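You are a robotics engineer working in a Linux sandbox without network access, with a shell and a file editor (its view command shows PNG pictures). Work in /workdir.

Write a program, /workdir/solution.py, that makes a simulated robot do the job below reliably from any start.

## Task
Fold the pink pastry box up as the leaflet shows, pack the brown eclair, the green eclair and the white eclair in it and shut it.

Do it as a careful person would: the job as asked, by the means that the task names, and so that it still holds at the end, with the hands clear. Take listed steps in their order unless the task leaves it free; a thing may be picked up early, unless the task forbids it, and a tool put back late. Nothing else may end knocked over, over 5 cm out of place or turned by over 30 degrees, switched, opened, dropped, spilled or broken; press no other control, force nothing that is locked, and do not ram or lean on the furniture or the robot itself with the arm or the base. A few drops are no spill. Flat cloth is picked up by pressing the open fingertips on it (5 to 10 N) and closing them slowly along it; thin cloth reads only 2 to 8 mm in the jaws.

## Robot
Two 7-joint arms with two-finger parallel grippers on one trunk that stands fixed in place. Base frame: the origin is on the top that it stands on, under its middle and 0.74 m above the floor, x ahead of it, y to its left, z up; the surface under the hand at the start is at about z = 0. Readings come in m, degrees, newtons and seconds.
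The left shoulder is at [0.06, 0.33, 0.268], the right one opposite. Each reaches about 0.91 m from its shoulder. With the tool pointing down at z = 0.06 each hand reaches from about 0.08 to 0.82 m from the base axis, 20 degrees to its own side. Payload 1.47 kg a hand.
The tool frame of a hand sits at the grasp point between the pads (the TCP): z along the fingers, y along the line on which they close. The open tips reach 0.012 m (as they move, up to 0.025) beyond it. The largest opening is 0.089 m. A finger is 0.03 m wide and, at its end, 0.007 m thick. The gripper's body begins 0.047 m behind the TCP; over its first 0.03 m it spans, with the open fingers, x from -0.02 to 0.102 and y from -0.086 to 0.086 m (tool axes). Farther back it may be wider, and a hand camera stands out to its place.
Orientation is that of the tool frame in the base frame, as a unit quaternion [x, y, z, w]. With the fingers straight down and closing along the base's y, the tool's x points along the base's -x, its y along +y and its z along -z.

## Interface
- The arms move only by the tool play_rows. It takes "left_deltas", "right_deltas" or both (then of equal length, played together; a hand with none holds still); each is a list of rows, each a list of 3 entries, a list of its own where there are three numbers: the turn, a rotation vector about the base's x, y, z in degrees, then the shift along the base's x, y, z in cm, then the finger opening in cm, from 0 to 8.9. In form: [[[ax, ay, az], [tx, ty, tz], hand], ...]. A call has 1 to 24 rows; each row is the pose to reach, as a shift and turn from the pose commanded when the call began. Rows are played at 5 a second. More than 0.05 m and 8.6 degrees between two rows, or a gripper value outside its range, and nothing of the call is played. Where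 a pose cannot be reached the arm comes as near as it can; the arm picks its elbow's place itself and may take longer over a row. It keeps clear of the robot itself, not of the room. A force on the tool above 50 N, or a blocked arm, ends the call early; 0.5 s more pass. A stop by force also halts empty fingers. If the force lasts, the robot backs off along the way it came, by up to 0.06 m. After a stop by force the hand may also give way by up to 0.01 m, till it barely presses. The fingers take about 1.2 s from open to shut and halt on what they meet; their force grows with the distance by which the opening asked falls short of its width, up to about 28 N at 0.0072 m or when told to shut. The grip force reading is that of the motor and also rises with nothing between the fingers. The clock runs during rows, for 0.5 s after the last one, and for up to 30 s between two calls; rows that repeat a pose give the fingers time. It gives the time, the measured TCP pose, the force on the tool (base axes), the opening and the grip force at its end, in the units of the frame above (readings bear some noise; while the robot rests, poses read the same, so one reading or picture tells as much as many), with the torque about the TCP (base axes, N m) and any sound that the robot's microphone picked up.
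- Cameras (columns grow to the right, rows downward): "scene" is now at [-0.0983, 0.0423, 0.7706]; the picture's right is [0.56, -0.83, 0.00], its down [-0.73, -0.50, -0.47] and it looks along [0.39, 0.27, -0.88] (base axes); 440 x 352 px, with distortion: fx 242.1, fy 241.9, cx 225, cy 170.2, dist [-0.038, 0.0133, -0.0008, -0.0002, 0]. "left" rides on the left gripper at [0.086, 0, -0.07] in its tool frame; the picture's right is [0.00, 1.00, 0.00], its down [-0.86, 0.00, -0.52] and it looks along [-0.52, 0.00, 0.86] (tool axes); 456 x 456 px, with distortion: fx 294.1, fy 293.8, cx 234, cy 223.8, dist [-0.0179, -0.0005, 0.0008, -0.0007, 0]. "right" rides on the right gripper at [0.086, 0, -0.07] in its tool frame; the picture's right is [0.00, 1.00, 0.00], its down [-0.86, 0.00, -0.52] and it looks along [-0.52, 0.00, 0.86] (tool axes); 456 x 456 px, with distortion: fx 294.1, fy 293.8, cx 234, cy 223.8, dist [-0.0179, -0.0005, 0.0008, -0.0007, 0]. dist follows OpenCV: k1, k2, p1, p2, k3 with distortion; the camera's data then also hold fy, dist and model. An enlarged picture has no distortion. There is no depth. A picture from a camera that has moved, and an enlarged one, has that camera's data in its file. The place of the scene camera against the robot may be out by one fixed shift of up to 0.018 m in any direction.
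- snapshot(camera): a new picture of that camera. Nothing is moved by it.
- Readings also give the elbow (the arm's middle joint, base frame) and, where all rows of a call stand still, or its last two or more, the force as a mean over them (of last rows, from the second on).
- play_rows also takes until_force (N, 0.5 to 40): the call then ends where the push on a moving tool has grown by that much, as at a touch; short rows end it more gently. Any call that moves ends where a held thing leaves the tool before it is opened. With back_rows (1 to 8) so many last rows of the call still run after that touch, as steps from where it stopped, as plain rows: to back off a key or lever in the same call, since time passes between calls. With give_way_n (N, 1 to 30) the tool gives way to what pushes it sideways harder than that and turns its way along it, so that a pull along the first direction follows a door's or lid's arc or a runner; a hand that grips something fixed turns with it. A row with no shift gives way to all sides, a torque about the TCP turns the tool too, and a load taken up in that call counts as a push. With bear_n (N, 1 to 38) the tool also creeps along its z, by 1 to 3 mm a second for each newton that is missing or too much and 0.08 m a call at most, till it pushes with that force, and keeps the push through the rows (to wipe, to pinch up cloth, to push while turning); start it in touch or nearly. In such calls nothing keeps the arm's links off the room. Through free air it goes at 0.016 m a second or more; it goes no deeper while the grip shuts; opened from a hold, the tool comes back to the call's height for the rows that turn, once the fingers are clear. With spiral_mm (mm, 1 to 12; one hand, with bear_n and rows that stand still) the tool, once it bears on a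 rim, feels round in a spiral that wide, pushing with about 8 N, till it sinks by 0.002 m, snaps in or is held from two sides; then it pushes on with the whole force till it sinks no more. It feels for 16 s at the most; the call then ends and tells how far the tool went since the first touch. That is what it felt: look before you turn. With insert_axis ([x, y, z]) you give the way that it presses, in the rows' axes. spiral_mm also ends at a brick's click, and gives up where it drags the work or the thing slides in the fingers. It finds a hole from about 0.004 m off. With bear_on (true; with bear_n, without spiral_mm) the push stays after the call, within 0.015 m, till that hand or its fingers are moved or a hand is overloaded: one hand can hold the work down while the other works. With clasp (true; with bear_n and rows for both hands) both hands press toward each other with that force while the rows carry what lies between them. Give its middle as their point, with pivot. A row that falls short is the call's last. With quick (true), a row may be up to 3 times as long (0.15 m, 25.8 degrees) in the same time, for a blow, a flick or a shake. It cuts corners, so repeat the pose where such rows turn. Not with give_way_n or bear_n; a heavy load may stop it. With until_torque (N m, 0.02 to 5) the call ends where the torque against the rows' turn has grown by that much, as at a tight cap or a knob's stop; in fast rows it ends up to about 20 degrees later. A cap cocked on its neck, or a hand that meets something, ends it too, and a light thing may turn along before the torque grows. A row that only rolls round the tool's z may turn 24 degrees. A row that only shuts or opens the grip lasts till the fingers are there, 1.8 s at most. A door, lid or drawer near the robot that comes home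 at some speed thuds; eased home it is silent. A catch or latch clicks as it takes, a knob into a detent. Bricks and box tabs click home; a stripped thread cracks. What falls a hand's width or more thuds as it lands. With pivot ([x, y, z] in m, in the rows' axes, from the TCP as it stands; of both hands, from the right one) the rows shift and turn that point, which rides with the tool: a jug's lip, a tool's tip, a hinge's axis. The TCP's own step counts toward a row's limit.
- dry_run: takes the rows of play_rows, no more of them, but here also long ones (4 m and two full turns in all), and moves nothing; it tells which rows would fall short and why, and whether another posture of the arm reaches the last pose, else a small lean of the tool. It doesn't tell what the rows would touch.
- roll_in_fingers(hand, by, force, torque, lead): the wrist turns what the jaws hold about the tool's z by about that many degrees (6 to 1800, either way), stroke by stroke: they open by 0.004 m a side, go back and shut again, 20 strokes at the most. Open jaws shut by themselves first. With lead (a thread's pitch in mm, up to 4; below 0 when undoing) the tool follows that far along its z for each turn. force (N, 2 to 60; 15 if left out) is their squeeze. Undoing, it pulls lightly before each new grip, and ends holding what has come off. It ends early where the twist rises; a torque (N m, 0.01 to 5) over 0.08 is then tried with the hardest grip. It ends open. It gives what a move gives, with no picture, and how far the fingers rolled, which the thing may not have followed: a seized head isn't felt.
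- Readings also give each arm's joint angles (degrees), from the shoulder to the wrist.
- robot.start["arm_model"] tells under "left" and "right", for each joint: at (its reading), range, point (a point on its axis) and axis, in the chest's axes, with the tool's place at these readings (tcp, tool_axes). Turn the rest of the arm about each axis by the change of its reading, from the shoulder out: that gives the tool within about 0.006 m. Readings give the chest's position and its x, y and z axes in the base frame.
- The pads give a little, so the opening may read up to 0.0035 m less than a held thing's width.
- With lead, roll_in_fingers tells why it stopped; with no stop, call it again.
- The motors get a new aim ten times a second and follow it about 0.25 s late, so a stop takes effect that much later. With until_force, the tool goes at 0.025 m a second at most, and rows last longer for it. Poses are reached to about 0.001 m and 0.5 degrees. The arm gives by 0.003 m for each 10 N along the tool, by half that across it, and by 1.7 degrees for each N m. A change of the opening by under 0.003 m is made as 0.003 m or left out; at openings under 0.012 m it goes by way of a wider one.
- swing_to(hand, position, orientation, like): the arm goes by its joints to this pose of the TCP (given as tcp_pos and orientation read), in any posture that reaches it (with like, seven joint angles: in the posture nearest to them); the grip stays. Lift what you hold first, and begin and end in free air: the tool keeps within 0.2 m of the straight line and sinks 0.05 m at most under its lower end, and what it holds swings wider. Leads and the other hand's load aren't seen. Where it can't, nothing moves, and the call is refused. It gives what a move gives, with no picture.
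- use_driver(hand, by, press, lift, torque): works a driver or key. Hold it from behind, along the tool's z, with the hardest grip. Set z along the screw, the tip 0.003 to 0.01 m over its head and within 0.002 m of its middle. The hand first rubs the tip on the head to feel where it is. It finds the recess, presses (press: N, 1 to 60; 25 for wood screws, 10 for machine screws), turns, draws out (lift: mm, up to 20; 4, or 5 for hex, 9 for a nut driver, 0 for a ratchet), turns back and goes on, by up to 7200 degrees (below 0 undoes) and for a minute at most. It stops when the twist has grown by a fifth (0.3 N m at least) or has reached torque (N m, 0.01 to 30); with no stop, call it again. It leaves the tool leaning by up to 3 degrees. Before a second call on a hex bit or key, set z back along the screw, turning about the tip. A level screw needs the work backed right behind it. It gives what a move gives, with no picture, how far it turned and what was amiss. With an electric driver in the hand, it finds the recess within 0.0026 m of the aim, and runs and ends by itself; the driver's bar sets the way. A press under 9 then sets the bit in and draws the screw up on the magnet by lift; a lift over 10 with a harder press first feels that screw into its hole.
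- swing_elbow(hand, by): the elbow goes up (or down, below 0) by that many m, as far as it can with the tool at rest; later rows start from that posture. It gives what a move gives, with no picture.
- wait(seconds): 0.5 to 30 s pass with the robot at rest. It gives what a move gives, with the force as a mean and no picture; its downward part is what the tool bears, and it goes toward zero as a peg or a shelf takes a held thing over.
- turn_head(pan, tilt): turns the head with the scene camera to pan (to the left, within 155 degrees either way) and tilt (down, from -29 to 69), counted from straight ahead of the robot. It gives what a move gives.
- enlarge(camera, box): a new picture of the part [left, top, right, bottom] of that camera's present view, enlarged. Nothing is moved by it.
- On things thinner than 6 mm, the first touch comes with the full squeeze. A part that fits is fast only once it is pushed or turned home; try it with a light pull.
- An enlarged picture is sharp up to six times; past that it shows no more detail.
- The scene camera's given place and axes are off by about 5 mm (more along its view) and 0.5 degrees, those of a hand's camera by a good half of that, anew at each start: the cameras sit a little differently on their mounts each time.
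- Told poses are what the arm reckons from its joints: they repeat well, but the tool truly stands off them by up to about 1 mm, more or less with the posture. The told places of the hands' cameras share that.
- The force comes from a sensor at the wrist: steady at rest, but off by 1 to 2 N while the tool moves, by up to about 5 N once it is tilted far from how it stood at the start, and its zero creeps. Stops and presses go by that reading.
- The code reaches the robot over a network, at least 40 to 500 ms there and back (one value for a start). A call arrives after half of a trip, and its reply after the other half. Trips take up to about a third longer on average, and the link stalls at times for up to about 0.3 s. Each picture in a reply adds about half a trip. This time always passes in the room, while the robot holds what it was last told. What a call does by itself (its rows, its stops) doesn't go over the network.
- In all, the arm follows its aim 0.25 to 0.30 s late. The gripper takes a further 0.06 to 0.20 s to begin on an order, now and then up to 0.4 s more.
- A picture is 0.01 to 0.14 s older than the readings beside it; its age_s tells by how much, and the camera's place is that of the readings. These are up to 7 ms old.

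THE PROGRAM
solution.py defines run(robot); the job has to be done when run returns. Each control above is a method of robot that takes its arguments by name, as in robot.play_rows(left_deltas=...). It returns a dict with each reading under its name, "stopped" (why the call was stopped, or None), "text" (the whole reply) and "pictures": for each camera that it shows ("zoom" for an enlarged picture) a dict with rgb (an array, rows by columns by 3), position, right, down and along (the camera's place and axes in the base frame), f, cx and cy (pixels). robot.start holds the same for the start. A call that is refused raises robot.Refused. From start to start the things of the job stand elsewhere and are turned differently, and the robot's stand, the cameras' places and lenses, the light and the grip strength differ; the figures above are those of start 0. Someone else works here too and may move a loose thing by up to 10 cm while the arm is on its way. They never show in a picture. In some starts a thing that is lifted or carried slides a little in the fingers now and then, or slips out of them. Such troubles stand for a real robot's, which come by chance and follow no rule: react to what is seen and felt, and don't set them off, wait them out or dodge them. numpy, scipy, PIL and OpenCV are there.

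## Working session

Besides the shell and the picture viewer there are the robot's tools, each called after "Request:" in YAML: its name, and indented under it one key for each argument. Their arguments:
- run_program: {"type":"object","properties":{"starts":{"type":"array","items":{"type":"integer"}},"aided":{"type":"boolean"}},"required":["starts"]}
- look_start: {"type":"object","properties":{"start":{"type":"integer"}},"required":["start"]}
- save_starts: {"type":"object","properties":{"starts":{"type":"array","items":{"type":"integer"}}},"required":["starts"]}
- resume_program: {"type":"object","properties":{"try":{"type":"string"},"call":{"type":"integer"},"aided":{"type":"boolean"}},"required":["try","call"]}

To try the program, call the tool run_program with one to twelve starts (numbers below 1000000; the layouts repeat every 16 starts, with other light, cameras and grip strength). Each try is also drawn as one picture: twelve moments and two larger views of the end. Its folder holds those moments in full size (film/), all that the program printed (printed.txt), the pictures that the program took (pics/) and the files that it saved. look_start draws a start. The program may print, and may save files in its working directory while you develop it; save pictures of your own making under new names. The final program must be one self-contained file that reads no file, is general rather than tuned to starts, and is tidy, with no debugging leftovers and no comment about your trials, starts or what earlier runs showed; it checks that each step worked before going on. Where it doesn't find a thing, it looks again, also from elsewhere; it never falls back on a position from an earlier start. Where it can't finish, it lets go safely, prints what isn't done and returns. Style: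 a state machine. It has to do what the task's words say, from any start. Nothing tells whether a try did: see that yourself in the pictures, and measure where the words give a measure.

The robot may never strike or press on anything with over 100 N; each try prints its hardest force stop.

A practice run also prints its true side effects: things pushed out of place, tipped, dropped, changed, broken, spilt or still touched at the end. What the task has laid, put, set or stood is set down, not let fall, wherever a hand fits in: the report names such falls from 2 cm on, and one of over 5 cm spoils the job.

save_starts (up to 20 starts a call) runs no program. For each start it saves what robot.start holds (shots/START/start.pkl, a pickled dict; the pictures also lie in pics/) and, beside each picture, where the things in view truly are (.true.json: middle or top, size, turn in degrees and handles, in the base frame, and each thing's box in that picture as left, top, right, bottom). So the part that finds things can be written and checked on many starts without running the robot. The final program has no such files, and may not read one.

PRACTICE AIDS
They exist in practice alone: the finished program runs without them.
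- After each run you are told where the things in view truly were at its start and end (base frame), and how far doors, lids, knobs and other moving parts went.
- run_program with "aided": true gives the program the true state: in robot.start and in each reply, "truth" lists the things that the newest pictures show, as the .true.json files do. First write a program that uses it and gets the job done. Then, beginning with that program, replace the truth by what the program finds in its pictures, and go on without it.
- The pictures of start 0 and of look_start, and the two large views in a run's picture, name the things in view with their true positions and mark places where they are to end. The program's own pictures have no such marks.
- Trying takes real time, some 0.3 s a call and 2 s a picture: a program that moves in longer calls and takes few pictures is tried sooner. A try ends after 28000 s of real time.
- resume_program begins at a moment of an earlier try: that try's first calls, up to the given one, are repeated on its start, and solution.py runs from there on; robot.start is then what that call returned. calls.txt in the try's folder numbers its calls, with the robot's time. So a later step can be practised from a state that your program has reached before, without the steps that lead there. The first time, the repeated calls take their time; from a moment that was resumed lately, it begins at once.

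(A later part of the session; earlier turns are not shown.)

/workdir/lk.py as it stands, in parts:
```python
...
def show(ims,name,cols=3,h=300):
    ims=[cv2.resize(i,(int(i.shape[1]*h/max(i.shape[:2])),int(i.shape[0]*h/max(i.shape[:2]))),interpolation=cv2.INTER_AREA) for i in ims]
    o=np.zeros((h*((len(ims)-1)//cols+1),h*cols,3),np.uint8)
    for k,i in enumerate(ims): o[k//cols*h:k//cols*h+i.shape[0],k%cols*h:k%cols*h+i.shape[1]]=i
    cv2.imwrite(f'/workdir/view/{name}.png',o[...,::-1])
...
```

```bash
cd /workdir; cat lk.py dev/k.py build.sh; ls runs | tail -14; for s in 81 83 87; do echo == $s; cat runs/077_start$s/printed.txt; ls runs/077_start$s; ls runs/077_start$s/pics | wc -l; done
```

```text
import sys,pickle,time,glob;sys.path.insert(0,'/workdir')
from fake import lib,draw
L=lib('/tmp/lib.py');globals().update({k:v for k,v in L.__dict__.items() if not k.startswith('__')})
np.set_printoptions(precision=3,suppress=True,linewidth=200,legacy='1.25')
def mkworld(s):
    w=World()
    for k,v in s['places'].items(): setattr(w,k,Place(*v))
    w.angles=dict(s['angles']);w.locked=s.get('locked',{});w.eclairs={k:Place(*v) for k,v in s['eclairs'].items()};return w
def rgb(p): return cv2.imdecode(p['rgb'],1)
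def V(p,off,lf=None): return View(p['camera'],dict(p,rgb=rgb(p)),[Postures(h,p['joints'][h]).spheres(p['gap'][h])[0] for h in HANDS],off[CAMERAS.index(p['camera'])],lf)
def looks(r): return pickle.load(open(glob.glob(f'/workdir/runs/{r}/looks.pkl')[0],'rb'))
def short(n): return ''.join(w[0] for w in n.split())
def show(ims,name,cols=3,h=300):
    ims=[cv2.resize(i,(int(i.shape[1]*h/max(i.shape[:2])),int(i.shape[0]*h/max(i.shape[:2]))),interpolation=cv2.INTER_AREA) for i in ims]
    o=np.zeros((h*((len(ims)-1)//cols+1),h*cols,3),np.uint8)
    for k,i in enumerate(ims): o[k//cols*h:k//cols*h+i.shape[0],k%cols*h:k%cols*h+i.shape[1]]=i
    cv2.imwrite(f'/workdir/view/{name}.png',o[...,::-1])
def trace(r): return pickle.load(open(glob.glob(f'/workdir/runs/{r}/trace.pkl')[0],'rb'))
def states(r): return pickle.load(open(glob.glob(f'/workdir/runs/{r}/states.pkl')[0],'rb'))
def tr(r,a,b,box=None):
    box=box or mkworld([s for n,s in states(r) if s['call']<=a][-1]).box
    for n,name,k,x in trace(r):
        if a<=n<=b and name=='play_rows':
            for h in HANDS:
                if h+'_deltas' in k: print(n,h[0],len(k[h+'_deltas']),(box.to_local(x[h+'_tcp_pos'])*1e3).round(1),'F',(np.array(x[h+'_force'])@box.axes).round(),round(x[h+'_finger_gap']*1e3),(x['stopped'] or '')[:18])
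def near(h,q,oq=None,gap=0):
    s=Postures(h,np.array(q,float)).spheres(gap)[0];out=[]
    def m(name,ia,B,RB,ib=None):
        ia=np.nonzero(ia)[0];d=length(s[ia][:,None]-B)-RADIUS[ia][:,None]-RB;i,j=np.unravel_index(d.argmin(),d.shape);out.append(f'{name} {d.min()*1e3:.0f} (s{ia[i]}/L{LINK[ia[i]]}-{j if ib is None else np.nonzero(ib)[0][j]})')
    for a in range(0,5): b=LINK==a;m(f'L{a}',LINK>=max(a+3,4),s[b],RADIUS[b],b)
    m('post',LINK>0,POST,POST_RADIUS)
    if oq is not None: m('other',LINK>0,Postures(OTHER[h],np.array(oq,float)).spheres(0)[0],RADIUS)
    return ', '.join(out)
def boxlooks(*runs):
    for r in runs:
        for i,l in enumerate(x for x in looks(r) if 'box' in x['kind']):
            off=l['before']['offsets'].copy();yield f'{r[:3]}{r[9:]}.{i}',l,mkworld(l['before']).box_state(),mkworld(l.get('true') or l['after']).box_state(),off,[V(p,off,mkworld(l['before']).leaflet) for p in l['pics']]
NM=[short(n) for n in PANELS]
def overlay(p,v,st):
    im=rgb(p).copy();sh=Shape(st)
    for i,pn in enumerate(PANELS.values()): cv2.polylines(im,[np.int32(v.project(sh.at(np.full(len(pn.outline),i),pn.outline)).clip(-9999,9999))],True,(0,255,0),1)
    return np.uint8(im*np.where(v.uncovered()[...,None],1,[.6,.6,1]))
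def dots(p,v,st,reach=.0025):
    im=np.uint8(rgb(p)*np.where(v.uncovered()[...,None],1,[.6,.6,1]));sh=Shape(st)
    for i,pn in enumerate(PANELS.values()): cv2.polylines(im,[np.int32(v.project(sh.at(np.full(len(pn.outline),i),pn.outline)).clip(-9999,9999))],True,(255,255,0),1)
    for g in Edges(v,sh,reach).goal: cv2.circle(im,tuple(np.int32(g).tolist()),2,(0,255,0),-1)
    return im
def eyes(l,off):
    w=mkworld(l['before']);e=Eyes(None,w);e.offsets=off;e.calibration=off.copy();e.known=l['before']['known'];return e
def job(s):
    from fake import Fake
    j=Job(Fake(L,0));j.world=w=mkworld(s);j.rig.reading=dict(j.rig.reading)
    for h in HANDS: j.rig.reading[h+'_joint angles']=[15,0,0,110,0,70,0.]
    j.groups=[[x for x in g if x.title in k] for g,k in zip(j.groups[len(j.groups)-len(s['groups']):],s['groups'])];j.leaflet_home=None if s['home'] is None else Place(*s['home']);return j,w
def swings(*runs):
  for r in runs:
    last=None
    for n,name,k,x in trace(r):
      if name in('swing_to','refused') and last and 'like' in k:
        h=k['hand'];q=np.array(k['like']);got=np.array(x[h+'_joint angles'])
        e=length(Postures(h,q).spheres(0)-Postures(h,got).spheres(0))[0,LINK>2].max()
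        yield dict(r=r,n=n,h=h,a=np.array(last[h+'_joint angles']),q=q,got=got,refused=name=='refused',bad=name=='refused' or e>.025,o=np.array(x[OTHER[h]+'_joint angles']),last=last,x=x)
      if 'left_tcp_pos' in x: last=x
def ang(r,a,b,names='ls rs lfe rfe lbe rbe fw wt iw'):
    for l in looks(r):
        if a<=l['before']['call']<=b and l.get('true'):
            t=l['true'];print(l['before']['call'],l['kind'][:4],((l['after']['places']['box']-t['places']['box'])*[1e3,1e3,1]).round(1),(t['places']['box']*[1e3,1e3,1]).round(1),*[f"{short(n)}{v:.0f}" for n,v in t['angles'].items() if short(n) in names.split()])
def pics(r,a,b): return [rgb(p) for l in looks(r) for p in l['pics'] if a<=p['call']<=b]
TERMS='leaflet tray wall opillar post table own wrist'.split()
def why(w,hand,pts,tools,gap=.05):
    """for each start posture: how far it gets, and what stops it"""
    q,_=solve_postures(hand,pts[:1],tools[:1]);alive=np.ones(len(q),bool);out=[]
    for k in range(len(pts)):
        good=np.ones(len(q),bool)
        if k: q,good=follow(hand,q,np.repeat(pts[k:k+1],len(q),0),np.repeat(tools[k:k+1],len(q),0))
        if not len(q): return 'no ik'
        a=Postures(hand,q);g=np.array(w.room_gaps(hand,a.spheres(gap)));J=a.jacobian()*np.array([1,1,1,.25,.25,.25])[:,None];ag=np.sqrt(np.abs(np.linalg.eigvalsh(J@transposed(J))[:,0]))
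        bad={**{n:x<=LEAST_GAP for n,x in zip(TERMS,g)},'ik':~good,'agil':ag<=.025,**{f'j{i+1}':np.minimum(q-JOINT_LOW,JOINT_HIGH-q)[:,i]<=8 for i in range(7)}}
        new=alive&~np.any(list(bad.values()),0)
        if not new.any(): return f'k{k}/{len(pts)} n{alive.sum()} '+' '.join(f'{n}{(b&alive).sum()}' for n,b in bad.items() if (b&alive).sum()>.3*alive.sum())+f' best{g.min(0)[alive].max()*1e3:.0f}'
        alive=new
    return f'ok{alive.sum()}'
def plan_view(w,boxes=(),leaflets=(),size=330):
    im=np.full((size,size,3),255,np.uint8)
    def px(p): p=np.asarray(p);return np.int32(np.stack([(.75-p[...,1]),(.95-p[...,0])],-1)*size/1.5)
    def poly(p,c): cv2.polylines(im,[px(p)],True,c,1)
    poly(w.table.to_base(CORNERS*TABLE),(0,0,0));poly(w.tray.to_base(CORNERS*TRAY),(0,150,0))
    for l in (w.leaflet,*leaflets): poly(l.to_base(CORNERS*LEAFLET),(0,0,255))
    for c in ((0,0),(.06,.33),(.06,-.33)): cv2.circle(im,px(c).tolist(),int(.06*size/1.5),(90,90,90),-1)
    for i,b in enumerate(boxes):
        poly(b.to_base(PANELS['floor'].outline),(255,120,160));poly(b.to_base([0*Y,.25*Y]),(255,0,0));cv2.putText(im,str(i),px(b.origin).tolist(),0,.4,(0,0,0))
    return im
def route(r):
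    o=[];B=[]
    for n,s in states(r):
        w=mkworld(s)
        if n in('fold','pick','shift') and (not B or length(w.box.origin-B[-1].origin)>.02 or abs(w.box.yaw-B[-1].yaw)>8): B.append(w.box);o.append(f"{len(B)-1}:{short([g for g in s['groups'] if g][0][0])[2:]}")
    print(r,*o);return plan_view(w,B,[Place(*states(r)[2][1]['places']['leaflet'])],400)


# ---- dev harness: logging and data collection
import time, pickle, sys, traceback
LOG=open('log.txt','w');T0=time.time();LOOKS=[];TRACE=[];NCALL=[0];TH={};CUR=[]
np.set_printoptions(precision=3,suppress=True,linewidth=200,legacy='1.25')
def log(*a): print(*a,file=LOG); LOG.flush()
def short(n): return ''.join(w[0] for w in n.split())
def P(p): return '(%d %d %.1f)'%(round(p.pose[0]*1e3),round(p.pose[1]*1e3),wrap(p.yaw))
class Spy:
    def __init__(s,r): s.r=r;s.start=r.start;s.Refused=r.Refused
    def __getattr__(s,n):
        def f(**k):
            NCALL[0]+=1
            try: r=getattr(s.r,n)(**k)
            except s.Refused:
                NCALL[0]-=1
                TRACE.append((NCALL[0],'refused',k,{a:b for a,b in JOB.rig.reading.items() if 'joint' in a}))
                raise
            TRACE.append((NCALL[0],n,k,{a:b for a,b in r.items() if a not in('pictures','truth')}))
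            if r.get('heard'): log('  heard',r['heard'])
            if n in('snapshot','enlarge') and r.get('pictures'):
                p=dict(next(iter(r['pictures'].values())));p['rgb']=cv2.imencode('.png',np.asarray(p['rgb'],np.uint8))[1]
                p.update(camera=k['camera'],joints={h:JOB.rig.joints(h) for h in HANDS},gap=dict(JOB.rig.gap),truth=r.get('truth'),call=NCALL[0]);CUR.append(p)
                for t in r.get('truth',[]): TH[t['name']]=t
            return r
        return f
def true_box(angles):
    A,B=[],[];angles=dict(angles)
    for n in PANELS:
        if 'pink pastry box '+n in TH: angles[n]=TH['pink pastry box '+n]['now']
    fr=panel_frames(angles)
    for n,p in PANELS.items():
        t=TH.get('pink pastry box '+n)
        if t and (p.parent=='floor' or 'pink pastry box '+p.parent in TH):
            ax,sh=fr[p.parent]; pv=p.pivot.copy()
            if 'ear' in n: pv[0]=np.sign(pv[0])*.1025
            A.append((ax@pv+sh)[:2]);B.append(t['pivot'][:2])
    b=TH.get('pink pastry box')
    if b: A.append([0,0]);B.append(b['centre'][:2])
    if len(A)<3: return Place(*b['centre'][:2],b['yaw']) if b else None,angles
    A=np.array(A)@[1,1j];B=np.array(B)@[1,1j]
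    w=((B-B.mean())*(A-A.mean()).conj()).sum();w/=abs(w);o=B.mean()-w*A.mean()
    return Place(o.real,o.imag,np.degrees(np.angle(w))),angles
def snap_state(j):
    w=j.world
    return dict(call=NCALL[0],places={k:getattr(w,k).pose for k in('box','leaflet','tray','table')},angles=dict(w.angles),eclairs={k:v.pose for k,v in w.eclairs.items()},
      offsets=j.eyes.offsets.copy(),known=j.eyes.known.copy(),groups=[[s.title for s in g] for g in j.groups],locked=w.locked,home=j.leaflet_home and j.leaflet_home.pose)
SEEN={};STATES=[]
def wrap_eyes(name):
    f=getattr(Eyes,name)
    def g(self,*a):
        w=self.world;before=snap_state(JOB);old=w.box;true=None
        if name!='eclairs': CUR.clear()
        TH.clear()
        try:
            r=f(self,*a)
            if 'box' in name:
                r=length(w.box.origin-old.origin)
                e=''
                if TH:
                    b,an=true_box(w.angles)
                    if b:
                        b=Place(*b.pose[:2],old.yaw+wrap(b.yaw-old.yaw));true=snap_state(JOB);true['places']['box']=b.pose;true['angles']=an;d=w.box.pose-b.pose
                        e=(P(Place(*d)) if (np.abs(d)>[.0025,.0025,1]).any() else '')+' '.join(f'{short(n)}{w.angles[n]-v:+.0f}' for n,v in an.items() if abs(w.angles[n]-v)>(30 if n in FRONT[1:] else 7));e=e and 'ERR'+e
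                    if len(CUR)>4: e+=f' v{len(CUR)}'
                ch={n:v for n,v in w.angles.items() if abs(v-SEEN.get(n,0))>5};SEEN.update(ch)
                if ch or r>.008 or e: log('  box',P(w.box)*bool(r>.008),*[f'{short(n)}={v:.0f}' for n,v in ch.items()],e)
            elif name=='eclairs': log('  ecl',''.join(k[0] for k in r),*[P(Place(*w.box.to_local(v.origin)[:2],wrap(v.yaw-w.box.yaw,180))) for k,v in w.eclairs.items() if k in r and length(v.origin-w.box.origin)<.1])
            elif name=='leaflet': log('  lf',P(w.leaflet),*([round(length(w.leaflet.origin[:2]-TH['leaflet']['centre'][:2])*1e3)] if 'leaflet' in TH else []))
            elif name=='survey': log('  ',P(w.box),P(w.leaflet),P(w.table))
            return r
        finally: LOOKS.append(dict(kind=name,args=[copy.copy(x) for x in a] if 'box' in name else None,before=before,after=snap_state(JOB),pics=list(CUR),true=true));CUR.clear()
    setattr(Eyes,name,g)
def wrap_state(s):
    n=s.name.lower();f=getattr(Job,n)
    def g(self):
        STATES.append((n,snap_state(self)))
        x=''
        if n=='fold': x=short(self.step.title)[2:]+f' {sum(c.cost for c in self.team):.0f}'
        if n!='plan': log(s.name,f"#{NCALL[0]} t{self.rig.reading['time_s']:.0f}",x)
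        return f(self) if sum(x[0]!='plan' for x in STATES)<=MAX_STATES else State.DONE
    setattr(Job,n,g)
_at=Job.after_trouble
def at(self,state,e):
    log('TROUBLE',str(e)[:110],*[f.name+':'+str(f.lineno) for f in traceback.extract_tb(e.__traceback__) if f.name not in('g','run','play','call')])
    import io,contextlib
    with contextlib.redirect_stdout(io.StringIO()): r=_at(self,state,e)
    return r if self.setbacks<=MAX_SETBACKS else State.DONE
Job.after_trouble=at
_tr=travel
def travel(rig,world,goals,*a):
    if a: log('  astray')
    try: _tr(rig,world,goals,*a)
    except Trouble as e:
        if 'no free' in str(e): pickle.dump((snap_state(JOB),{h:rig.joints(h) for h in HANDS},dict(rig.gap),goals),open(f'route{NCALL[0]}.pkl','wb'))
        raise
MAX_SETBACKS=5;MAX_STATES=999;RESUME=None
def run(robot):
    global JOB,MAX_STATES
    for n in('box','confirm_box','eclairs','leaflet','survey','calibrate'): wrap_eyes(n)
    for s in list(State)[:-1]: wrap_state(s)
    JOB=j=Job(Spy(robot));w=j.world
    try:
        if RESUME:
            _,MAX_STATES,(n,s)=min(RESUME,key=lambda r:length(np.array(r[0])-(robot.start['left_joint angles']+robot.start['right_joint angles'])));NCALL[0]=s['call']
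            for k,v in s['places'].items(): setattr(w,k,Place(*v))
            w.angles=s['angles'];w.locked=s.get('locked',{});w.eclairs={k:Place(*v) for k,v in s['eclairs'].items()};j.eyes.offsets[:]=s['offsets'];j.eyes.known=s['known'];SEEN.update(w.angles)
            j.groups=[[x for x in g if x.title in k] for g,k in zip(j.groups[len(j.groups)-len(s['groups']):],s['groups'])];j.leaflet_home=None if s['home'] is None else Place(*s['home']);j.eyes.calibration=s['offsets'].copy()
            j.survey=lambda:(j.eyes.head_view(0),State[n.upper()])[1]
        j.run()
    except Exception: log(traceback.format_exc()[-900:])
    finally:
        log('END',f"t{j.rig.reading['time_s']:.0f} real {time.time()-T0:.0f} left",sum(map(len,j.groups)));pickle.dump(LOOKS,open('looks.pkl','wb'));pickle.dump(STATES,open('states.pkl','wb'));pickle.dump(TRACE,open('trace.pkl','wb'))
#!/bin/bash
cd /workdir; cat src/*.py > /tmp/lib.py; cp /tmp/lib.py solution.py; for f in "$@"; do cat dev/$f.py >> solution.py; done; python3 -m py_compile solution.py
076_start77
076_start78
077_start80
077_start81
077_start82
077_start83
077_start84
077_start85
077_start86
077_start87
077_start88
077_start89
077_start90
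077_start91
== 81
SHIFT: no place on the table serves for the next step
SHIFT: no place on the table serves for the next step
SHIFT: no place on the table serves for the next step
SHIFT: no place on the table serves for the next step
SHIFT: no place on the table serves for the next step
SHIFT: no place on the table serves for the next step
SHIFT: no place on the table serves for the next step
SHIFT: no place on the table serves for the next step
Not done: folding the left side, folding the right side, folding the left back ear, folding the right back ear, folding the left front ear, folding the right front ear, folding the front wall, folding the inner wall, folding the left lid wing, folding the right lid wing, folding the lid flap, checking the back ears, folding the back wall, packing the brown eclair, packing the green eclair, making room for the last eclair, packing the white eclair, folding the lid
calls.txt
film
film.png
pics
printed.txt
solution.py
82
== 83
FOLD: the lid does not go into the box
FOLD: the lid does not go into the box
FOLD: the lid does not go into the box
FOLD: the lid does not go into the box
FOLD: the lid does not go into the box
FOLD: the lid does not go into the box
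FOLD: the lid does not go into the box
FOLD: right hand would fall short: row 5 (row 5: the arm would meet the other arm; short by 0.009 m and 0.0 degrees; another posture of the arm reaches the last pose)
Not done: folding the lid
calls.txt
film
film.png
pics
printed.txt
solution.py
470
== 87
PICK: the box is not where it was
SHIFT: no place on the table serves for the next step
SHIFT: no place on the table serves for the next step
SHIFT: no place on the table serves for the next step
SHIFT: no place on the table serves for the next step
SHIFT: no place on the table serves for the next step
SHIFT: no place on the table serves for the next step
SHIFT: no place on the table serves for the next step
Not done: packing the brown eclair, packing the green eclair, making room for the last eclair, packing the white eclair, folding the lid
calls.txt
film
film.png
pics
printed.txt
solution.py
320
```

```bash
cd /workdir; python3 -c "
from PIL import Image
print(Image.open('runs/077_start81/film.png').size)"; ls runs/077_start81/film runs/077_start81/pics | head -70; head -80 runs/077_start81/calls.txt | cut -c1-100 | awk '{printf "%s; ", $0} END {print ""}' | cut -c1-3000
```

```text
(1280, 1000)
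runs/077_start81/film:
00_0s.png
01_12s.png
02_17s.png
03_23s.png
04_55s.png
05_79s.png
06_91s.png
07_132s.png
08_174s.png
09_236s.png
10_327s.png
11_364s.png

runs/077_start81/pics:
000_left.json
000_left.png
000_right.json
000_right.png
000_scene.json
000_scene.png
009_scene.json
009_scene.png
011_scene.json
011_scene.png
013_scene.json
013_scene.png
015_scene.json
015_scene.png
017_scene.json
017_scene.png
018_left.json
018_left.png
020_right.json
020_right.png
031_right.json
031_right.png
043_left.json
043_left.png
044_zoom.json
044_zoom.png
052_right.json
052_right.png
053_zoom.json
053_zoom.png
054_left.json
054_left.png
056_right.json
056_right.png
057_zoom.json
057_zoom.png
063_right.json
063_right.png
064_zoom.json
064_zoom.png
065_left.json
065_left.png
067_right.json
067_right.png
068_zoom.json
068_zoom.png
069_left.json
069_left.png
071_right.json
071_right.png
072_zoom.json
072_zoom.png
073_left.json
073_left.png
075_right.json
1 2.0 s swing_to; 2 4.3 s swing_to; 3 5.5 s swing_to; 4 7.3 s swing_to; 5 9.2 s swing_to; 6 11.5 s turn_head; 7 11.7 s snapshot; 8 13.9 s turn_head; 9 14.1 s snapshot; 10 16.9 s turn_head; 11 17.1 s snapshot; 12 19.2 s turn_head; 13 19.4 s snapshot; 14 22.3 s turn_head; 15 22.5 s snapshot; 16 30.2 s snapshot; 17 30.5 s snapshot; 18 55.1 s play_rows; 19 58.6 s swing_to; 20 60.8 s swing_to; 21 62.5 s swing_to; 22 64.3 s swing_to; 23 66.0 s swing_to; 24 67.0 s swing_to; 25 67.2 s snapshot; 26 78.9 s play_rows; 27 83.3 s swing_to; 28 84.7 s swing_to; 29 86.1 s swing_to; 30 87.7 s swing_to; 31 89.3 s swing_to; 32 90.8 s swing_to; 33 92.5 s swing_to; 34 92.7 s snapshot; 35 93.1 s enlarge; 36 96.4 s swing_to; 37 98.1 s swing_to; 38 99.5 s swing_to; 39 101.1 s swing_to; 40 102.7 s swing_to; 41 102.9 s snapshot; 42 103.3 s enlarge; 43 132.3 s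 snapshot; 44 132.7 s snapshot; 45 133.1 s enlarge; 46 138.8 s swing_to; 47 140.7 s swing_to; 48 142.4 s swing_to; 49 144.2 s swing_to; 50 144.4 s snapshot; 51 144.8 s enlarge; 52 174.1 s snapshot; 53 174.4 s snapshot; 54 174.8 s enlarge; 55 205.1 s snapshot; 56 205.4 s snapshot; 57 205.8 s enlarge; 58 236.1 s snapshot; 59 236.5 s snapshot; 60 236.8 s enlarge; 61 267.2 s snapshot; 62 267.6 s snapshot; 63 267.9 s enlarge; 64 296.3 s snapshot; 65 296.6 s snapshot; 66 297.1 s enlarge; 67 327.4 s snapshot; 68 327.7 s snapshot; 69 328.1 s enlarge; 70 358.0 s snapshot; 71 358.4 s snapshot; 72 358.7 s enlarge; 73 361.9 s swing_to; 74 363.5 s swing_to; 
```

```bash
cd /workdir; cat src/d_plan.py
```

```text
# ---------------------------------------------------------------- planning

TABLE = np.array([0.6, 0.4, 1.0])             # half length and half depth; +y is its back
LEAFLET = np.array([0.21, 0.0965, 0.265])     # half width, half depth, height
LEAFLET_SLOPE, LEAFLET_FACE = 60, 0.305
TRAY = np.array([0.105, 0.07, 0.032])
CORNERS = np.array([(1, 1, 0), (-1, 1, 0), (-1, -1, 0), (1, -1, 0)])
NOWHERE = Place(9, 9, 0)
LEAST_GAP = 0.008
OWN_ROOM = 0.54                               # the robot's stand needs this much to either side
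POST = np.array([[0, 0, 0.02], [0.02, 0, 0.07], [-0.06, 0, 0.05]]
                + [[-0.03 - 0.125 * t, 0, 0.11 + 0.66 * t] for t in np.linspace(0, 1, 17)] + [[-0.15, 0, 0.79]])
POST_RADIUS = np.array([0.062, 0.055, 0.06] + [0.038] * 17 + [0.1])


def pillar_distance(points, hand):
    foot = SHOULDER[hand] * [1, 1, 0]
    return np.minimum(block_distance(points, foot, SHOULDER[hand]) - 0.06,
                      block_distance(points, foot - 0.08 * X, foot + 0.03 * Z) - 0.025)


class World:
    """What is known of the things on the table."""

    def __init__(self):
        self.box = self.leaflet = self.tray = self.table = NOWHERE
        self.eclairs = {}
        self.angles = dict.fromkeys(PANELS, 0.0)
        self.locked = {}                               # the angles that can no longer change
        self.team = []                                 # what the hands last set out to do
        self.shunned = {hand: [] for hand in HANDS}    # postures that have led to trouble

    def box_state(self):
        return np.append(self.box.pose, list(self.angles.values()))

    def leaflet_distance(self, points):
        local = self.leaflet.to_local(points)
        face = (local + Y * LEAFLET[1]) @ turn(X, LEAFLET_SLOPE)[:, 2]
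        return np.maximum(block_distance(local, -LEAFLET, LEAFLET), face - 0.002)

    def tray_distance(self, points):
        return block_distance(self.tray.to_local(points), -TRAY, TRAY)

    def wall_distance(self, points):
        """Only the side that the leaflet faces is taken to be open."""
        x, y, _ = np.moveaxis(self.table.to_local(points), -1, 0)
        own, end = self.table.to_local(0 * X)[0], TABLE[0] - 0.05
        return np.min([x - min(-end, own - OWN_ROOM), max(end, own + OWN_ROOM) - x, TABLE[1] - 0.015 - y], 0)

    def table_margin(self, points):
        return -block_distance(self.table.to_local(points), -TABLE, TABLE)

    def thing_gaps(self, hand, centres, radius):
        """Clearances of stacks of spheres from the leaflet, the tray, the walls and the stand."""
        distances = (self.leaflet_distance(centres), self.tray_distance(centres), self.wall_distance(centres),
                     pillar_distance(centres, OTHER[hand]) - 0.006)
        return [(distance - radius).min(-1) for distance in distances] + [hull_gap(centres, radius, POST, POST_RADIUS)]

    def room_gaps(self, hand, spheres):
        """Clearances of an arm from itself and from all but the box and the other arm."""
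        def apart(a, b):
            return hull_gap(spheres[:, a], RADIUS[a], spheres[:, b], RADIUS[b])

        return self.thing_gaps(hand, spheres[:, MOVING], RADIUS[MOVING]) + [
            (spheres[:, 4:-4, 2] - RADIUS[4:-4]).min(1), apart(LINK <= 2, LINK >= 5) - 0.024,
            apart((LINK == 3) | (LINK == 4), LINK == 7)]


def card_gap(frames, centres, radius):
    """Clearance of stacks of spheres, given in the box frame, from the panels."""
    return np.min([(block_distance((centres - shift) @ axes, PANELS[name].low, PANELS[name].high) - radius).min(-1)
                   for name, (axes, shift) in frames.items()] + [np.ones(centres.shape[:-2])], 0)


class Way:
    """One way for a hand to do its share of a step: TCP points in the box frame, from free air."""

    def __init__(self, points, tool, gap, cost=0.0, footing=0 * X, **details):
        self.points = np.array(points)
        self.tools = np.broadcast_to(tool, (len(points), 3, 3))
        self.tool = self.tools[0]
        self.gap = gap
        self.cost = cost
        self.footing = footing    # a point that needs the table under it
        self.thrust = 0 * X       # a push from there, which must not turn the box round its holder
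        self.__dict__.update(details)


class Choice:
    """A way together with the hand and the postures that carry it out."""

    def __init__(self, hand, way, joints, cost):
        self.hand, self.way, self.joints, self.cost = hand, way, joints, cost
        self.spheres = Postures(hand, joints).spheres(way.gap)


def tightness(gap, wanted=0.03):
    return 3 * np.maximum(1 - gap / wanted, 0) ** 2


def choices(world, box, angles, hand, now, ways, most=40, worked=()):
    """The best postures in which one arm can go the ways, with the box at the given place."""
    if not ways:
        return []
    points = box.to_base([way.points for way in ways])
    tools = box.axes @ np.array([way.tools for way in ways])
    hull = points[:, :, None] + hand_centres(ways[0].gap) @ transposed(tools)
    frames = {name: frame for name, frame in panel_frames(angles).items() if name not in worked}
    free = np.nonzero((np.min(world.thing_gaps(hand, hull, RADIUS[LINK == 7]), (0, 2)) > LEAST_GAP)
                      & (card_gap(frames, box.to_local(hull[:, :, :-4]), RADIUS[PALM]).min(1) > 0.001)
                      & (world.table_margin(box.to_base([way.footing for way in ways])) > 0.015))[0]
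    joints, which = solve_postures(hand, points[free, 0], tools[free, 0])
    which = free[which]
    cost = np.array([way.cost for way in ways])[which] + length((joints - now) * [1, 1, 1, 1, 1, 1, 0.6]) / 250
    for posture in world.shunned[hand]:
        cost += 1.5 * (np.abs(joints - posture).max(1) < 35)
    track, worst = joints[:, None], np.zeros(len(joints))
    for k in range(points.shape[1]):
        if not len(joints):
            return []
        good = np.ones(len(joints), bool)
        if k:
            joints, good = follow(hand, joints, points[which, k], tools[which, k])
            track = np.concatenate([track, joints[:, None]], 1)
        arm = Postures(hand, joints)
        gap = np.min(world.room_gaps(hand, arm.spheres(ways[0].gap)), 0)
        jac = arm.jacobian() * np.array([1, 1, 1, 0.25, 0.25, 0.25])[:, None]
        agility = np.sqrt(np.abs(np.linalg.eigvalsh(jac @ transposed(jac))[:, 0]))
        good &= (gap > LEAST_GAP) & (joint_margin(joints) > 8) & (agility > 0.025)
        worst = np.maximum(worst, tightness(gap) + tightness(joint_margin(joints), 25) + tightness(agility, 0.07)
                           + 2 * np.maximum(0.5 - arm.elbow[:, 2], 0))
        joints, which, cost, track, worst = (a[good] for a in (joints, which, cost, track, worst))
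    kept, left = [], np.argsort(cost + worst)
    while len(left) and len(kept) < most:
        i = left[0]
        kept.append(Choice(hand, ways[which[i]], track[i], cost[i] + worst[i]))
        left = left[(which[left] != which[i]) | (np.abs(track[left, 0] - track[i, 0]).max(1) > 40)]
    return kept


def cost_of(plan):
    return plan[0]


def best_team(workers, holders):
    """The cheapest pair of choices that keep clear of each other, and its cost."""
    best = (np.inf, None)
    if holders:
        held = np.array([holder.spheres[:, MOVING] for holder in holders])
        costs = np.array([holder.cost for holder in holders])
        spots = np.array([holder.way.footing for holder in holders])
        for worker in workers:
            if worker.cost + costs[0] > best[0]:
                break
            work, r = worker.spheres[:, MOVING], ROOMY[MOVING]
            gap = np.min([hull_gap(held[:, -1], r, spheres, r) for spheres in work]
                         + [hull_gap(held[:, 0], r, work[k], r) for k in (0, -1)], 0)
            lever = np.cross(spots - worker.way.footing, worker.way.thrust)[:, 2]
            total = np.where(gap > LEAST_GAP, worker.cost + costs + tightness(gap) + (lever / 0.05) ** 4, np.inf)
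            if total.min() < best[0]:
                best = (total.min(), [worker, holders[total.argmin()]])
    return best


class Route:
    """Finds a way by the joints for one arm while the other stands still."""

    def __init__(self, world, hand, gap, other_spheres, start, goal):
        self.world, self.hand, self.gap, self.other = world, hand, gap, other_spheres
        self.frames = panel_frames(world.angles)
        self.ends, self.margin = np.array([start, goal]), 0.03
        self.end_gaps = self.clearances(self.ends)

    def clearances(self, joints):
        spheres = Postures(self.hand, joints).spheres(self.gap)
        return np.stack(self.world.room_gaps(self.hand, spheres) + [
            card_gap(self.frames, self.world.box.to_local(spheres[:, LINK >= 6]), RADIUS[LINK >= 6]),
            spheres[:, FINGERS, 2].min(1) - 0.02, hull_gap(spheres[:, MOVING], ROOMY[MOVING], self.other, ROOMY)], 1)

    def free_part(self, a, b):
        """The postures from a toward b up to the first tight one, and whether that is all."""
        joints = np.linspace(a, b, int(np.abs(b - a).max() / 2.5) + 2)
        for first in range(0, len(joints), 16):
            part = joints[first:first + 16]
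            away = np.abs(part[:, None] - self.ends).max(-1, keepdims=True)
            wanted = np.minimum((self.end_gaps - 0.003 + away * self.margin / 100).min(1), self.margin)
            tight = np.nonzero((self.clearances(part) < wanted).any(1))[0]
            if len(tight):
                return joints[:first + tight[0]], False
        return joints, True

    def lifted(self, joints):
        """Paths that take the tool straight up from a posture, each a little higher."""
        paths, arm = [[joints]], Postures(self.hand, joints)
        for height in np.arange(0.05, 0.3, 0.05):
            higher = follow(self.hand, paths[-1][-1][None], arm.tcp + height * Z, arm.tool)[0][0]
            if joint_margin(higher) < 5 or not self.free_part(paths[-1][-1], higher)[1]:
                break
            paths.append(paths[-1] + [higher])
        return paths

    def find(self, rounds=1200):
        """Grows a tree of paths from either end till they meet; later rounds ask for less room."""
        start, goal = self.ends
        if self.free_part(start, goal)[1]:
            return [start, goal]
        trees = [self.lifted(start), self.lifted(goal)]
        for n in range(rounds):
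            self.margin = 0.03 if n < rounds / 2 else 0.018
            a, b = (tree[RANDOM.integers(len(tree))][-1] for tree in trees)
            target = a + (b - a) * RANDOM.uniform(0, 1, 7) + RANDOM.normal(0, RANDOM.uniform(5, 40), 7)
            target = np.clip(target - RANDOM.uniform(0, 30) * np.eye(7)[3], JOINT_LOW + 8, JOINT_HIGH - 8)
            halves = {}
            for side in (n % 2, 1 - n % 2):
                branch = trees[side][length(np.array([path[-1] for path in trees[side]]) - target).argmin()]
                part, whole = self.free_part(branch[-1], target)
                if len(part) < 4 and not whole:
                    break
                target = part[-1 if whole else -2]
                halves[side] = branch + [target]
                trees[side].append(halves[side])
            if len(halves) == 2 and whole:
                return self.shortened(halves[0] + halves[1][-2::-1])
        return None

    def shortened(self, path):
        for _ in range(25 * len(path)):
            if len(path) == 2:
                break
            i = RANDOM.integers(1, len(path) - 1)
            nearer = path[i] + ((path[i - 1] + path[i + 1]) / 2 - path[i]) * RANDOM.uniform(0, 1, 7) ** 2
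            if self.free_part(path[i - 1], path[i + 1])[1]:
                del path[i]
            elif self.free_part(path[i - 1], nearer)[1] and self.free_part(nearer, path[i + 1])[1]:
                path[i] = nearer
        return path


def resting(rig, hand):
    """Postures that take an arm up and out of the other's way; the first also clears the view."""
    roll = np.clip(rig.joints(hand)[6], -150, 150)
    return [Choice(hand, Way([Z], np.eye(3), rig.gap[hand]), np.array([[swivel, -25, 0, 75, 0, 130, roll]]), cost)
            for swivel, cost in ((15, 0), (-15, 0.3), (50, 0.6))]


def lone_team(rig, world, frame, angles, ways, hands=HANDS, worked=PANELS):
    """The cost and the choices for a move of one hand while the other rests."""
    workers = {hand: choices(world, frame, angles, hand, rig.joints(hand), ways, 40, worked) for hand in hands}
    return min((best_team(workers[hand], resting(rig, OTHER[hand])) for hand in hands), key=cost_of)


def travel(rig, world, goals, tries=3):
    """Brings one or both arms to the given postures, one after the other; plans anew if a swing goes astray."""
    def routes(legs):
        at, found = {hand: rig.joints(hand) for hand in HANDS}, []
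        for hand, goal in legs:
            other = Postures(OTHER[hand], at[OTHER[hand]]).spheres(rig.gap[OTHER[hand]])[0]
            found.append(Route(world, hand, rig.gap[hand], other, at[hand], goal))
            at[hand] = goal
        if min(route.end_gaps[1, -1] for route in found) < 0.003:
            return None
        paths = list(itertools.takewhile(bool, (route.find() for route in found)))
        return paths if len(paths) == len(legs) else None

    orders = [list(order) for order in itertools.permutations(goals.items())]
    if len(goals) == 2:
        orders += [[(order[1][0], rest.joints[0])] + order
                   for order in orders for rest in resting(rig, order[1][0])[:2]]
    for legs in orders:
        paths = routes(legs)
        if paths:
            try:
                for (hand, _), path in zip(legs, paths):
                    for joints in between(np.array(path), [12 * tries] * 6 + [72])[1:]:
                        rig.swing(hand, joints)
            except Refusal:
                if tries == 1:
                    raise
                travel(rig, world, goals, tries - 1)
            return
    raise Refusal("no free way for the arms")


def take_places(rig, world, team):
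    """Brings the hands to the beginnings of their ways, and has the robot confirm that it can go them."""
    world.team = team
    for choice in team:
        rig.grip(choice.hand, choice.way.gap)
    travel(rig, world, {choice.hand: choice.joints[0] for choice in team})
    rig.rehearse({choice.hand: Postures(choice.hand, choice.joints) for choice in team})


def withdraw(rig, hand):
    """Loosens a hand's grip and draws it back from the table, by the first way that is free."""
    rig.aim[hand] = point, tool = rig.pose(hand)
    if 0.001 < rig.opening(hand) - rig.gap[hand] or point[2] < 0.09 or length(rig.force(hand)) > 6:
        rig.grip(hand, min(rig.opening(hand) + 0.008, 0.089))
        for direction in (-tool[:, 2], Z, unit(SHOULDER[hand] + 0.3 * X - point)):
            with contextlib.suppress(Trouble):
                if not rig.shift(hand, direction * 0.07, until_force=20):
                    return
```

```bash
cd /workdir; cat src/i_move.py
```

```text
# ---------------------------------------------------------------- making room

def riding(place, poses, point, tool):
    """The points and tools, in a thing's own frame, of a hand that goes with it through the poses."""
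    points = place.to_local(placed(point[None], poses)[:, 0])
    return list(points), [turn(Z, yaw - place.yaw) @ tool for yaw in poses[:, 2]]


def go_along(rig, place, hand, points, tools, step=0.015, **options):
    rig.through(hand, place.to_base(points), place.axes @ tools, step=step, **options)


class Moving:
    """A means to move the box with one hand."""

    def team(self, rig, world, start, goal):
        box = Place(*start)
        return lone_team(rig, world, box, world.angles, self.ways(world, box, goal))[1]


class Dragging(Moving):
    """Slides the flat blank under a pressing finger."""

    MOST_TURN = 0
    SLIP = 1.15

    def ways(self, world, box, goal):
        shift, ways = box.to_local(goal * [1, 1, 0]) * self.SLIP, []
        spots = [(0.045 * Y + unit(shift) * ahead)[:2] for ahead in (0.02, 0.06)]
        for way in Pressing(spots, bearing(shift), 0, (20,)).ways({}):
            line = way.footing + np.outer(np.linspace(0, 1, 5), shift)
            outmost = line[world.table_margin(box.to_base(line)).argmin()]
            ways.append(Way([way.points[0], *line, way.points[0] + shift], way.tool, 0.0, way.cost, outmost))
        return ways

    def do(self, rig, box, hand, way):
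        touch_down(rig, hand, box.to_base(way.points[1]))
        pressed = box.to_base(way.points[1:-1]) - rig.give(hand)[2, 2] * 18 * Z
        rig.through(hand, pressed, rows=2)
        rig.through(hand, box.to_base(way.points[-2:]))


class Carrying(Moving):
    """Slides and turns the box by a raised side."""

    MOST_TURN = 90

    def ways(self, world, box, goal):
        ways, (reach, height) = [], (0.0765, 0.035) if world.locked else (0.0785, 0.026)
        poses = np.linspace(box.pose, goal, 8)
        for (word, s), yaw, y in itertools.product(SIDES, (90, 270), (0, -0.025, 0.025)):
            if world.angles[word + " side"] > 48:
                pinch, tool = np.array([reach * s, y, height + tip_reach(0)]), pointing_down(yaw)
                points, tools = riding(box, poses, pinch, tool)
                above = riding(box, poses, pinch + (0.008 * s, 0, 0.055), tool)[0]
                ways.append(Way([above[0], *points, above[-1]], [tool, *tools, tools[-1]], 0.05, abs(y) * 10))
        return ways

    def do(self, rig, box, hand, way):
        come_down(rig, hand, box.to_base(way.points[0] - 0.055 * Z), 6)
        rig.through(hand, box.to_base(way.points[1]), gap=0.02)
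        rig.grip(hand, 0)
        go_along(rig, box, hand, way.points[2:-1], way.tools[2:-1])
        rig.through(hand, box.to_base(way.points[-1] - 0.055 * Z), gap=0.05, rows=4)
        rig.through(hand, box.to_base(way.points[-1]))


def pose_distance(a, b):
    return length(np.subtract(a, b) * (1, 1, 0.002))


def box_poses(world, start, most_turn, count):
    """Poses that the box can be slid to from a pose on a straight way, the nearer ones mostly first."""
    poses = start + RANDOM.uniform(-1, 1, (40 * count, 3)) * (0.3, 0.3, most_turn)
    poses = poses[world.table_margin(placed(CORNERS * 0.05 + 0.01 * Y, poses)).min(1) > 0.01][:8 * count]
    card = card_points(world.angles)
    things, stand = card_room(world, Place(*start).to_base(card))
    for share in np.linspace(1, 0.1, 10):
        room = card_room(world, placed(card, start + (poses - start) * share))
        poses = poses[(room[0] > min(things - 0.003, 0.012)) & (room[1] > min(stand - 0.002, 0.009))]
    return poses[np.argsort(pose_distance(poses, start) + RANDOM.uniform(0, 0.5, len(poses)))][:count]


def box_tracks(rig, world, mover):
    """Ever longer tracks of poses to slide the box along; new legs begin far from where others have begun."""
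    tracks, begun = [[world.box.pose]], [NOWHERE.pose]
    for count in [900] + [120] * 24:
        track = max(tracks, key=lambda track: pose_distance(begun, track[-1]).min() - 0.08 * len(track))
        begun.append(track[-1])
        if len(track) == 1 or mover.team(rig, world, *track[-2:]):
            longer = [track + [pose] for pose in box_poses(world, track[-1], mover.MOST_TURN, count)]
            tracks += longer
            yield from longer


LEAFLET_RIM = rim_points(CORNERS * LEAFLET, 0.025)[0]


def around(place):
    """The pose of a place, then poses a little off it."""
    shifts = [off * heading(place.yaw + a) for off in (0.012, 0.024) for a in (90, 0, 180)]
    return place.pose + np.array([0 * X, *shifts])


def leaflet_track(world, goal):
    """Poses by which the leaflet can slide to the goal without touching anything, or None."""
    frames = panel_frames(world.angles)
    for back in (0.04, 0.08, 0):
        behind = world.leaflet.axes[:, 1] * back
        nearer = min(world.leaflet.pose, goal, key=lambda pose: length(pose[:2]))
        poses = between([world.leaflet.pose, nearer + behind, goal])
        points = placed(LEAFLET_RIM, poses)
        gaps = np.array([world.tray_distance(points).min(1), world.table_margin(points).min(1),
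                         card_gap(frames, world.box.to_local(points), 0), length(points).min(1) - 0.08,
                         np.min([pillar_distance(points, hand) for hand in HANDS], (0, 2))])
        if (gaps >= np.minimum(gaps[:, :1] - 0.002, 0.008)).all():
            return poses
    return None


def leaflet_teams(rig, world, goals):
    """The cost, the team and the place for each of the goals that the leaflet has a free track to."""
    without = copy.copy(world)
    without.leaflet = NOWHERE
    for goal in goals:
        poses = leaflet_track(world, goal)
        if poses is not None:
            ways = []
            for yaw, x, slant in itertools.product((0, 180), range(-160, 161, 80), (0, -30, 30)):
                tool = turn(X, LEAFLET_SLOPE - 90) @ pointing_down(yaw, slant)
                points, tools = riding(world.leaflet, poses, on_face((x, 300)) + 0.002 * Y, tool)
                back = -0.07 * tool[:, 2]
                ways.append(Way([points[0] + back, *points, points[-1] + back], [tool, *tools, tools[-1]], 0.06,
                                abs(x) / 200 + abs(slant) / 100))
            yield *lone_team(rig, without, world.leaflet, {}, ways), Place(*goal)


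def slide_leaflet(rig, world, hand, way, goal):
    place = world.leaflet
    if rig.through(hand, place.to_base(way.points[:2]), place.axes @ way.tool, until_force=3):
        raise Trouble("the fingers met the leaflet too early")
    rig.grip(hand, 0.02)
    rig.grip(hand, 0)
    go_along(rig, place, hand, way.points[1:-1] + 0.002 * Z, way.tools[1:-1], 0.012)
    rig.through(hand, place.to_base(way.points[-2]))
    world.leaflet = goal
    rig.grip(hand, way.gap)
    rig.through(hand, place.to_base(way.points[-1]))


# ---------------------------------------------------------------- packing

class Packing(Step):
    """Carries an eclair low over the table and sets it down at `slot` across the box."""

    TIPS = 0.006                                 # their height at the grasp
    HELD = 0.0326                                # the fingers come closer only when empty
    LOW, OVER_WALL, LOOK = 0.036, 0.064, 0.1     # lifts from there

    def __init__(self, colour, slot):
        self.colour, self.slot = colour, np.array([slot, 0.002, 0])
        self.title, self.eclair = f"packing the {colour} eclair", None

    def is_done(self, world):
        eclair = world.eclairs[self.colour]
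        off = world.box.to_local(eclair.origin) - 1.3 * self.slot
        return np.abs(off).max() < 0.022 and abs(wrap(eclair.yaw - world.box.yaw, 180)) < 20

    def tracks(self, box, hand):
        """Lines over the table from the eclair to its slot that keep away from the arm's foot."""
        foot, shares = SHOULDER[hand] * [1, 1, 0], np.linspace(0, 1, 16)
        for entry, middle in itertools.product((-0.14 * Y, -0.14 * X, 0.14 * X), (0.165, 0.2, 0.25)):
            a, b = self.eclair.origin - foot, box.to_base(entry + self.slot * (entry[1] < 0)) - foot
            radii = np.interp(shares, (0, 0.35, 0.65, 1), (length(a), middle, middle, length(b)))
            bearings = bearing(a) + shares * wrap(bearing(b) - bearing(a))
            arc = box.to_local([foot + heading(angle) * radius for angle, radius in zip(bearings, radii)])
            yield np.vstack([arc, np.linspace(arc[-1], self.slot, 6)[1:]])
        yield np.linspace(box.to_local(self.eclair.origin), self.slot, 21)

    def best_grasps(self, rig, world, hand):
        """Ways to take the eclair, in its own frame; where room is short the hand leans along it."""
        ways = []
        for yaw, lean in itertools.product((90, 270), (0, -12, 12, -24, 24)):
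            tool = pointing_down(yaw, lean, 90)
            point = 0.017 * Z + tool[:, 2] * (standing_on(self.TIPS * Z, tool, 0.034)[2] - 0.017) / tool[2, 2]
            ways.append(Way(point + np.outer((self.LOOK, self.LOW), Z), tool, 0.05, (lean / 16) ** 2, point=point))
        found = choices(world, self.eclair, {}, hand, rig.joints(hand), ways, 40, PANELS)
        return list(dict.fromkeys(choice.way for choice in found))[:4]

    def ways(self, world, box, angles, hand):
        frames, ways = panel_frames(angles), []
        spins = wrap(box.yaw - self.eclair.yaw, 180) + np.array([-180, 0, 180])
        for line, spin in itertools.product(self.tracks(box, hand), spins):
            shares = np.minimum(np.arange(len(line)) / 15, 1)
            yaws = np.radians(self.eclair.yaw - box.yaw + shares * spin)
            turns = about(1, -0.07 * shares * np.sign(self.slot[0])) @ about(2, yaws)
            body = line[:, None] + np.outer((-0.033, 0, 0.033), Y) @ transposed(turns) + 0.019 * Z
            high = ndimage.binary_dilation(card_gap(frames, body + self.LOW * Z, 0.03) < 0.012)
            path = line + np.outer(np.where(np.maximum.accumulate(high), self.OVER_WALL, self.LOW), Z)
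            off_table = world.table_margin(box.to_base(line)) < 0.015
            risk = length(np.diff(path, axis=0)) @ (1 + 3 * high + 8 * off_table)[1:]
            path = np.array([line[0] + self.LOOK * Z, *path, self.slot - 0.001 * Z])
            turns = turns[[0, *range(len(line)), -1]]
            if abs(spin) < 250 and card_gap(frames, body + self.OVER_WALL * Z, 0.024).min() > 0:
                risk += abs(spin) / 200
                ways += [Way(path + turns @ grasp.point, turns @ grasp.tool, grasp.gap, grasp.cost + risk,
                             rise=max(high.argmax(), 1)) for grasp in self.grasps[hand]]
        return ways

    def best(self, rig, world, box, angles):
        if self.eclair is not world.eclairs[self.colour]:
            self.eclair = world.eclairs[self.colour]
            self.grasps = {hand: self.best_grasps(rig, world, hand) for hand in HANDS}
        teams = [lone_team(rig, world, box, angles, self.ways(world, box, angles, hand), [hand], ())
                 for hand in HANDS if self.grasps[hand]]
        return min(teams, key=cost_of, default=(np.inf, None))

    def adjusted(self, box, way, eclair):
        """The planned way, bent to the place where the eclair is now seen."""
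        shares = np.clip(1.25 - np.arange(len(way.points)) / 4, 0, 1)
        shift = box.to_local(eclair.origin) - box.to_local(self.eclair.origin)
        spins = about(2, shares * np.radians(wrap(eclair.yaw - self.eclair.yaw, 180)))
        return Way(way.points + np.outer(shares, shift), spins @ way.tools, way.gap, rise=way.rise)

    def check_held(self, rig, hand):
        if rig.opening(hand) < self.HELD:
            rig.carrying = False
            raise Trouble("the eclair is not in the fingers")

    def pick(self, rig, box, hand, way):
        self.taken = rig, box, hand, way
        spot = box.to_base(way.points[0]) - self.LOOK * Z
        rig.through(hand, spot + np.outer((0.06, 0.03), Z), box.axes @ way.tool)
        rig.through(hand, spot, step=0.005, until_force=3)
        if rig.aim[hand][0][2] > spot[2] + 0.005:
            raise Trouble("the fingers met something beside the eclair")
        rig.grip(hand, 0.04)
        rig.grip(hand, 0.0316)
        self.check_held(rig, hand)
        rig.carrying = True

    def carry(self, rig, box, hand, way, part):
        go_along(rig, box, hand, way.points[part], way.tools[part], 0.02)
        self.check_held(rig, hand)

    def set_down(self, rig, hand, spot):
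        """Lowers the eclair and lets go of it, unless it meets something on the way down."""
        above = rig.aim[hand][0]
        rig.through(hand, spot, step=0.005, until_force=2)
        down = rig.aim[hand][0][2] < spot[2] + 0.017
        if down:
            rig.carrying = False
            rig.grip(hand, 0.037)
        rig.through(hand, above, step=0.01)
        return down

    def stow(self, rig, box, hand, way):
        for along in (0, 0.01, -0.01):
            above, spot = box.to_base(way.points[-2:] + along * Y - self.slot * abs(along) * 8)
            rig.through(hand, above)
            if self.set_down(rig, hand, spot):
                return
        raise Trouble("the eclair does not go down into its place")

    def put_back(self):
        rig, box, hand, way = self.taken
        here = length(box.to_base(way.points[1:-1]) - rig.pose(hand)[0]).argmin() + 1
        rig.carrying = rig.opening(hand) > self.HELD
        if rig.carrying:
            self.carry(rig, box, hand, way, slice(here, 0, -1))
            self.set_down(rig, hand, box.to_base(way.points[0]) - self.LOOK * Z)


class Spreading(Step):
    """Eases the two outer eclairs apart with the backs of the fingers."""

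    title = "making room for the last eclair"

    def is_done(self, world):
        return True

    def best(self, rig, world, box, angles):
        points = np.outer((0.1, 0.025, 0.001), Z) + (Packing.TIPS + tip_reach(0.034)) * Z
        ways = [Way(points, pointing_down(yaw), 0.0) for yaw in (90, 270)]
        return lone_team(rig, world, box, angles, ways, worked=())

    def run(self, rig, world, team):
        hand, points = team[0].hand, world.box.to_base(team[0].way.points)
        rig.through(hand, points[1])
        if not rig.through(hand, points[2], until_force=3):
            rig.shift(hand, -0.001 * Z, gap=0.038)
            rig.grip(hand, 0.03)
        rig.through(hand, points[0])


def packing_steps():
    return [[Packing("brown", 0.037)], [Packing("green", -0.037)], [Spreading()], [Packing("white", 0)]]
```

```bash
cd /workdir; ls runs/077_start87/film runs/077_start83/film; ./py <<'E'
import glob
def ld(f): return cv2.imread(f)[...,::-1]
ims=[ld(sorted(glob.glob(f'runs/077_start{s}/film/*'))[-1]) for s in (80,82,86,88,89,91)]
print(ims[0].shape)
show(ims,'a',3,420)
E
```

```text
runs/077_start83/film:
00_0s.png
01_30s.png
02_83s.png
03_172s.png
04_273s.png
05_443s.png
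06_735s.png
07_961s.png
08_1187s.png
09_1499s.png
10_1753s.png
11_2080s.png

runs/077_start87/film:
00_0s.png
01_20s.png
02_77s.png
03_113s.png
04_166s.png
05_269s.png
06_336s.png
07_531s.png
08_733s.png
09_922s.png
10_1081s.png
11_1206s.png
(400, 640, 3)
```

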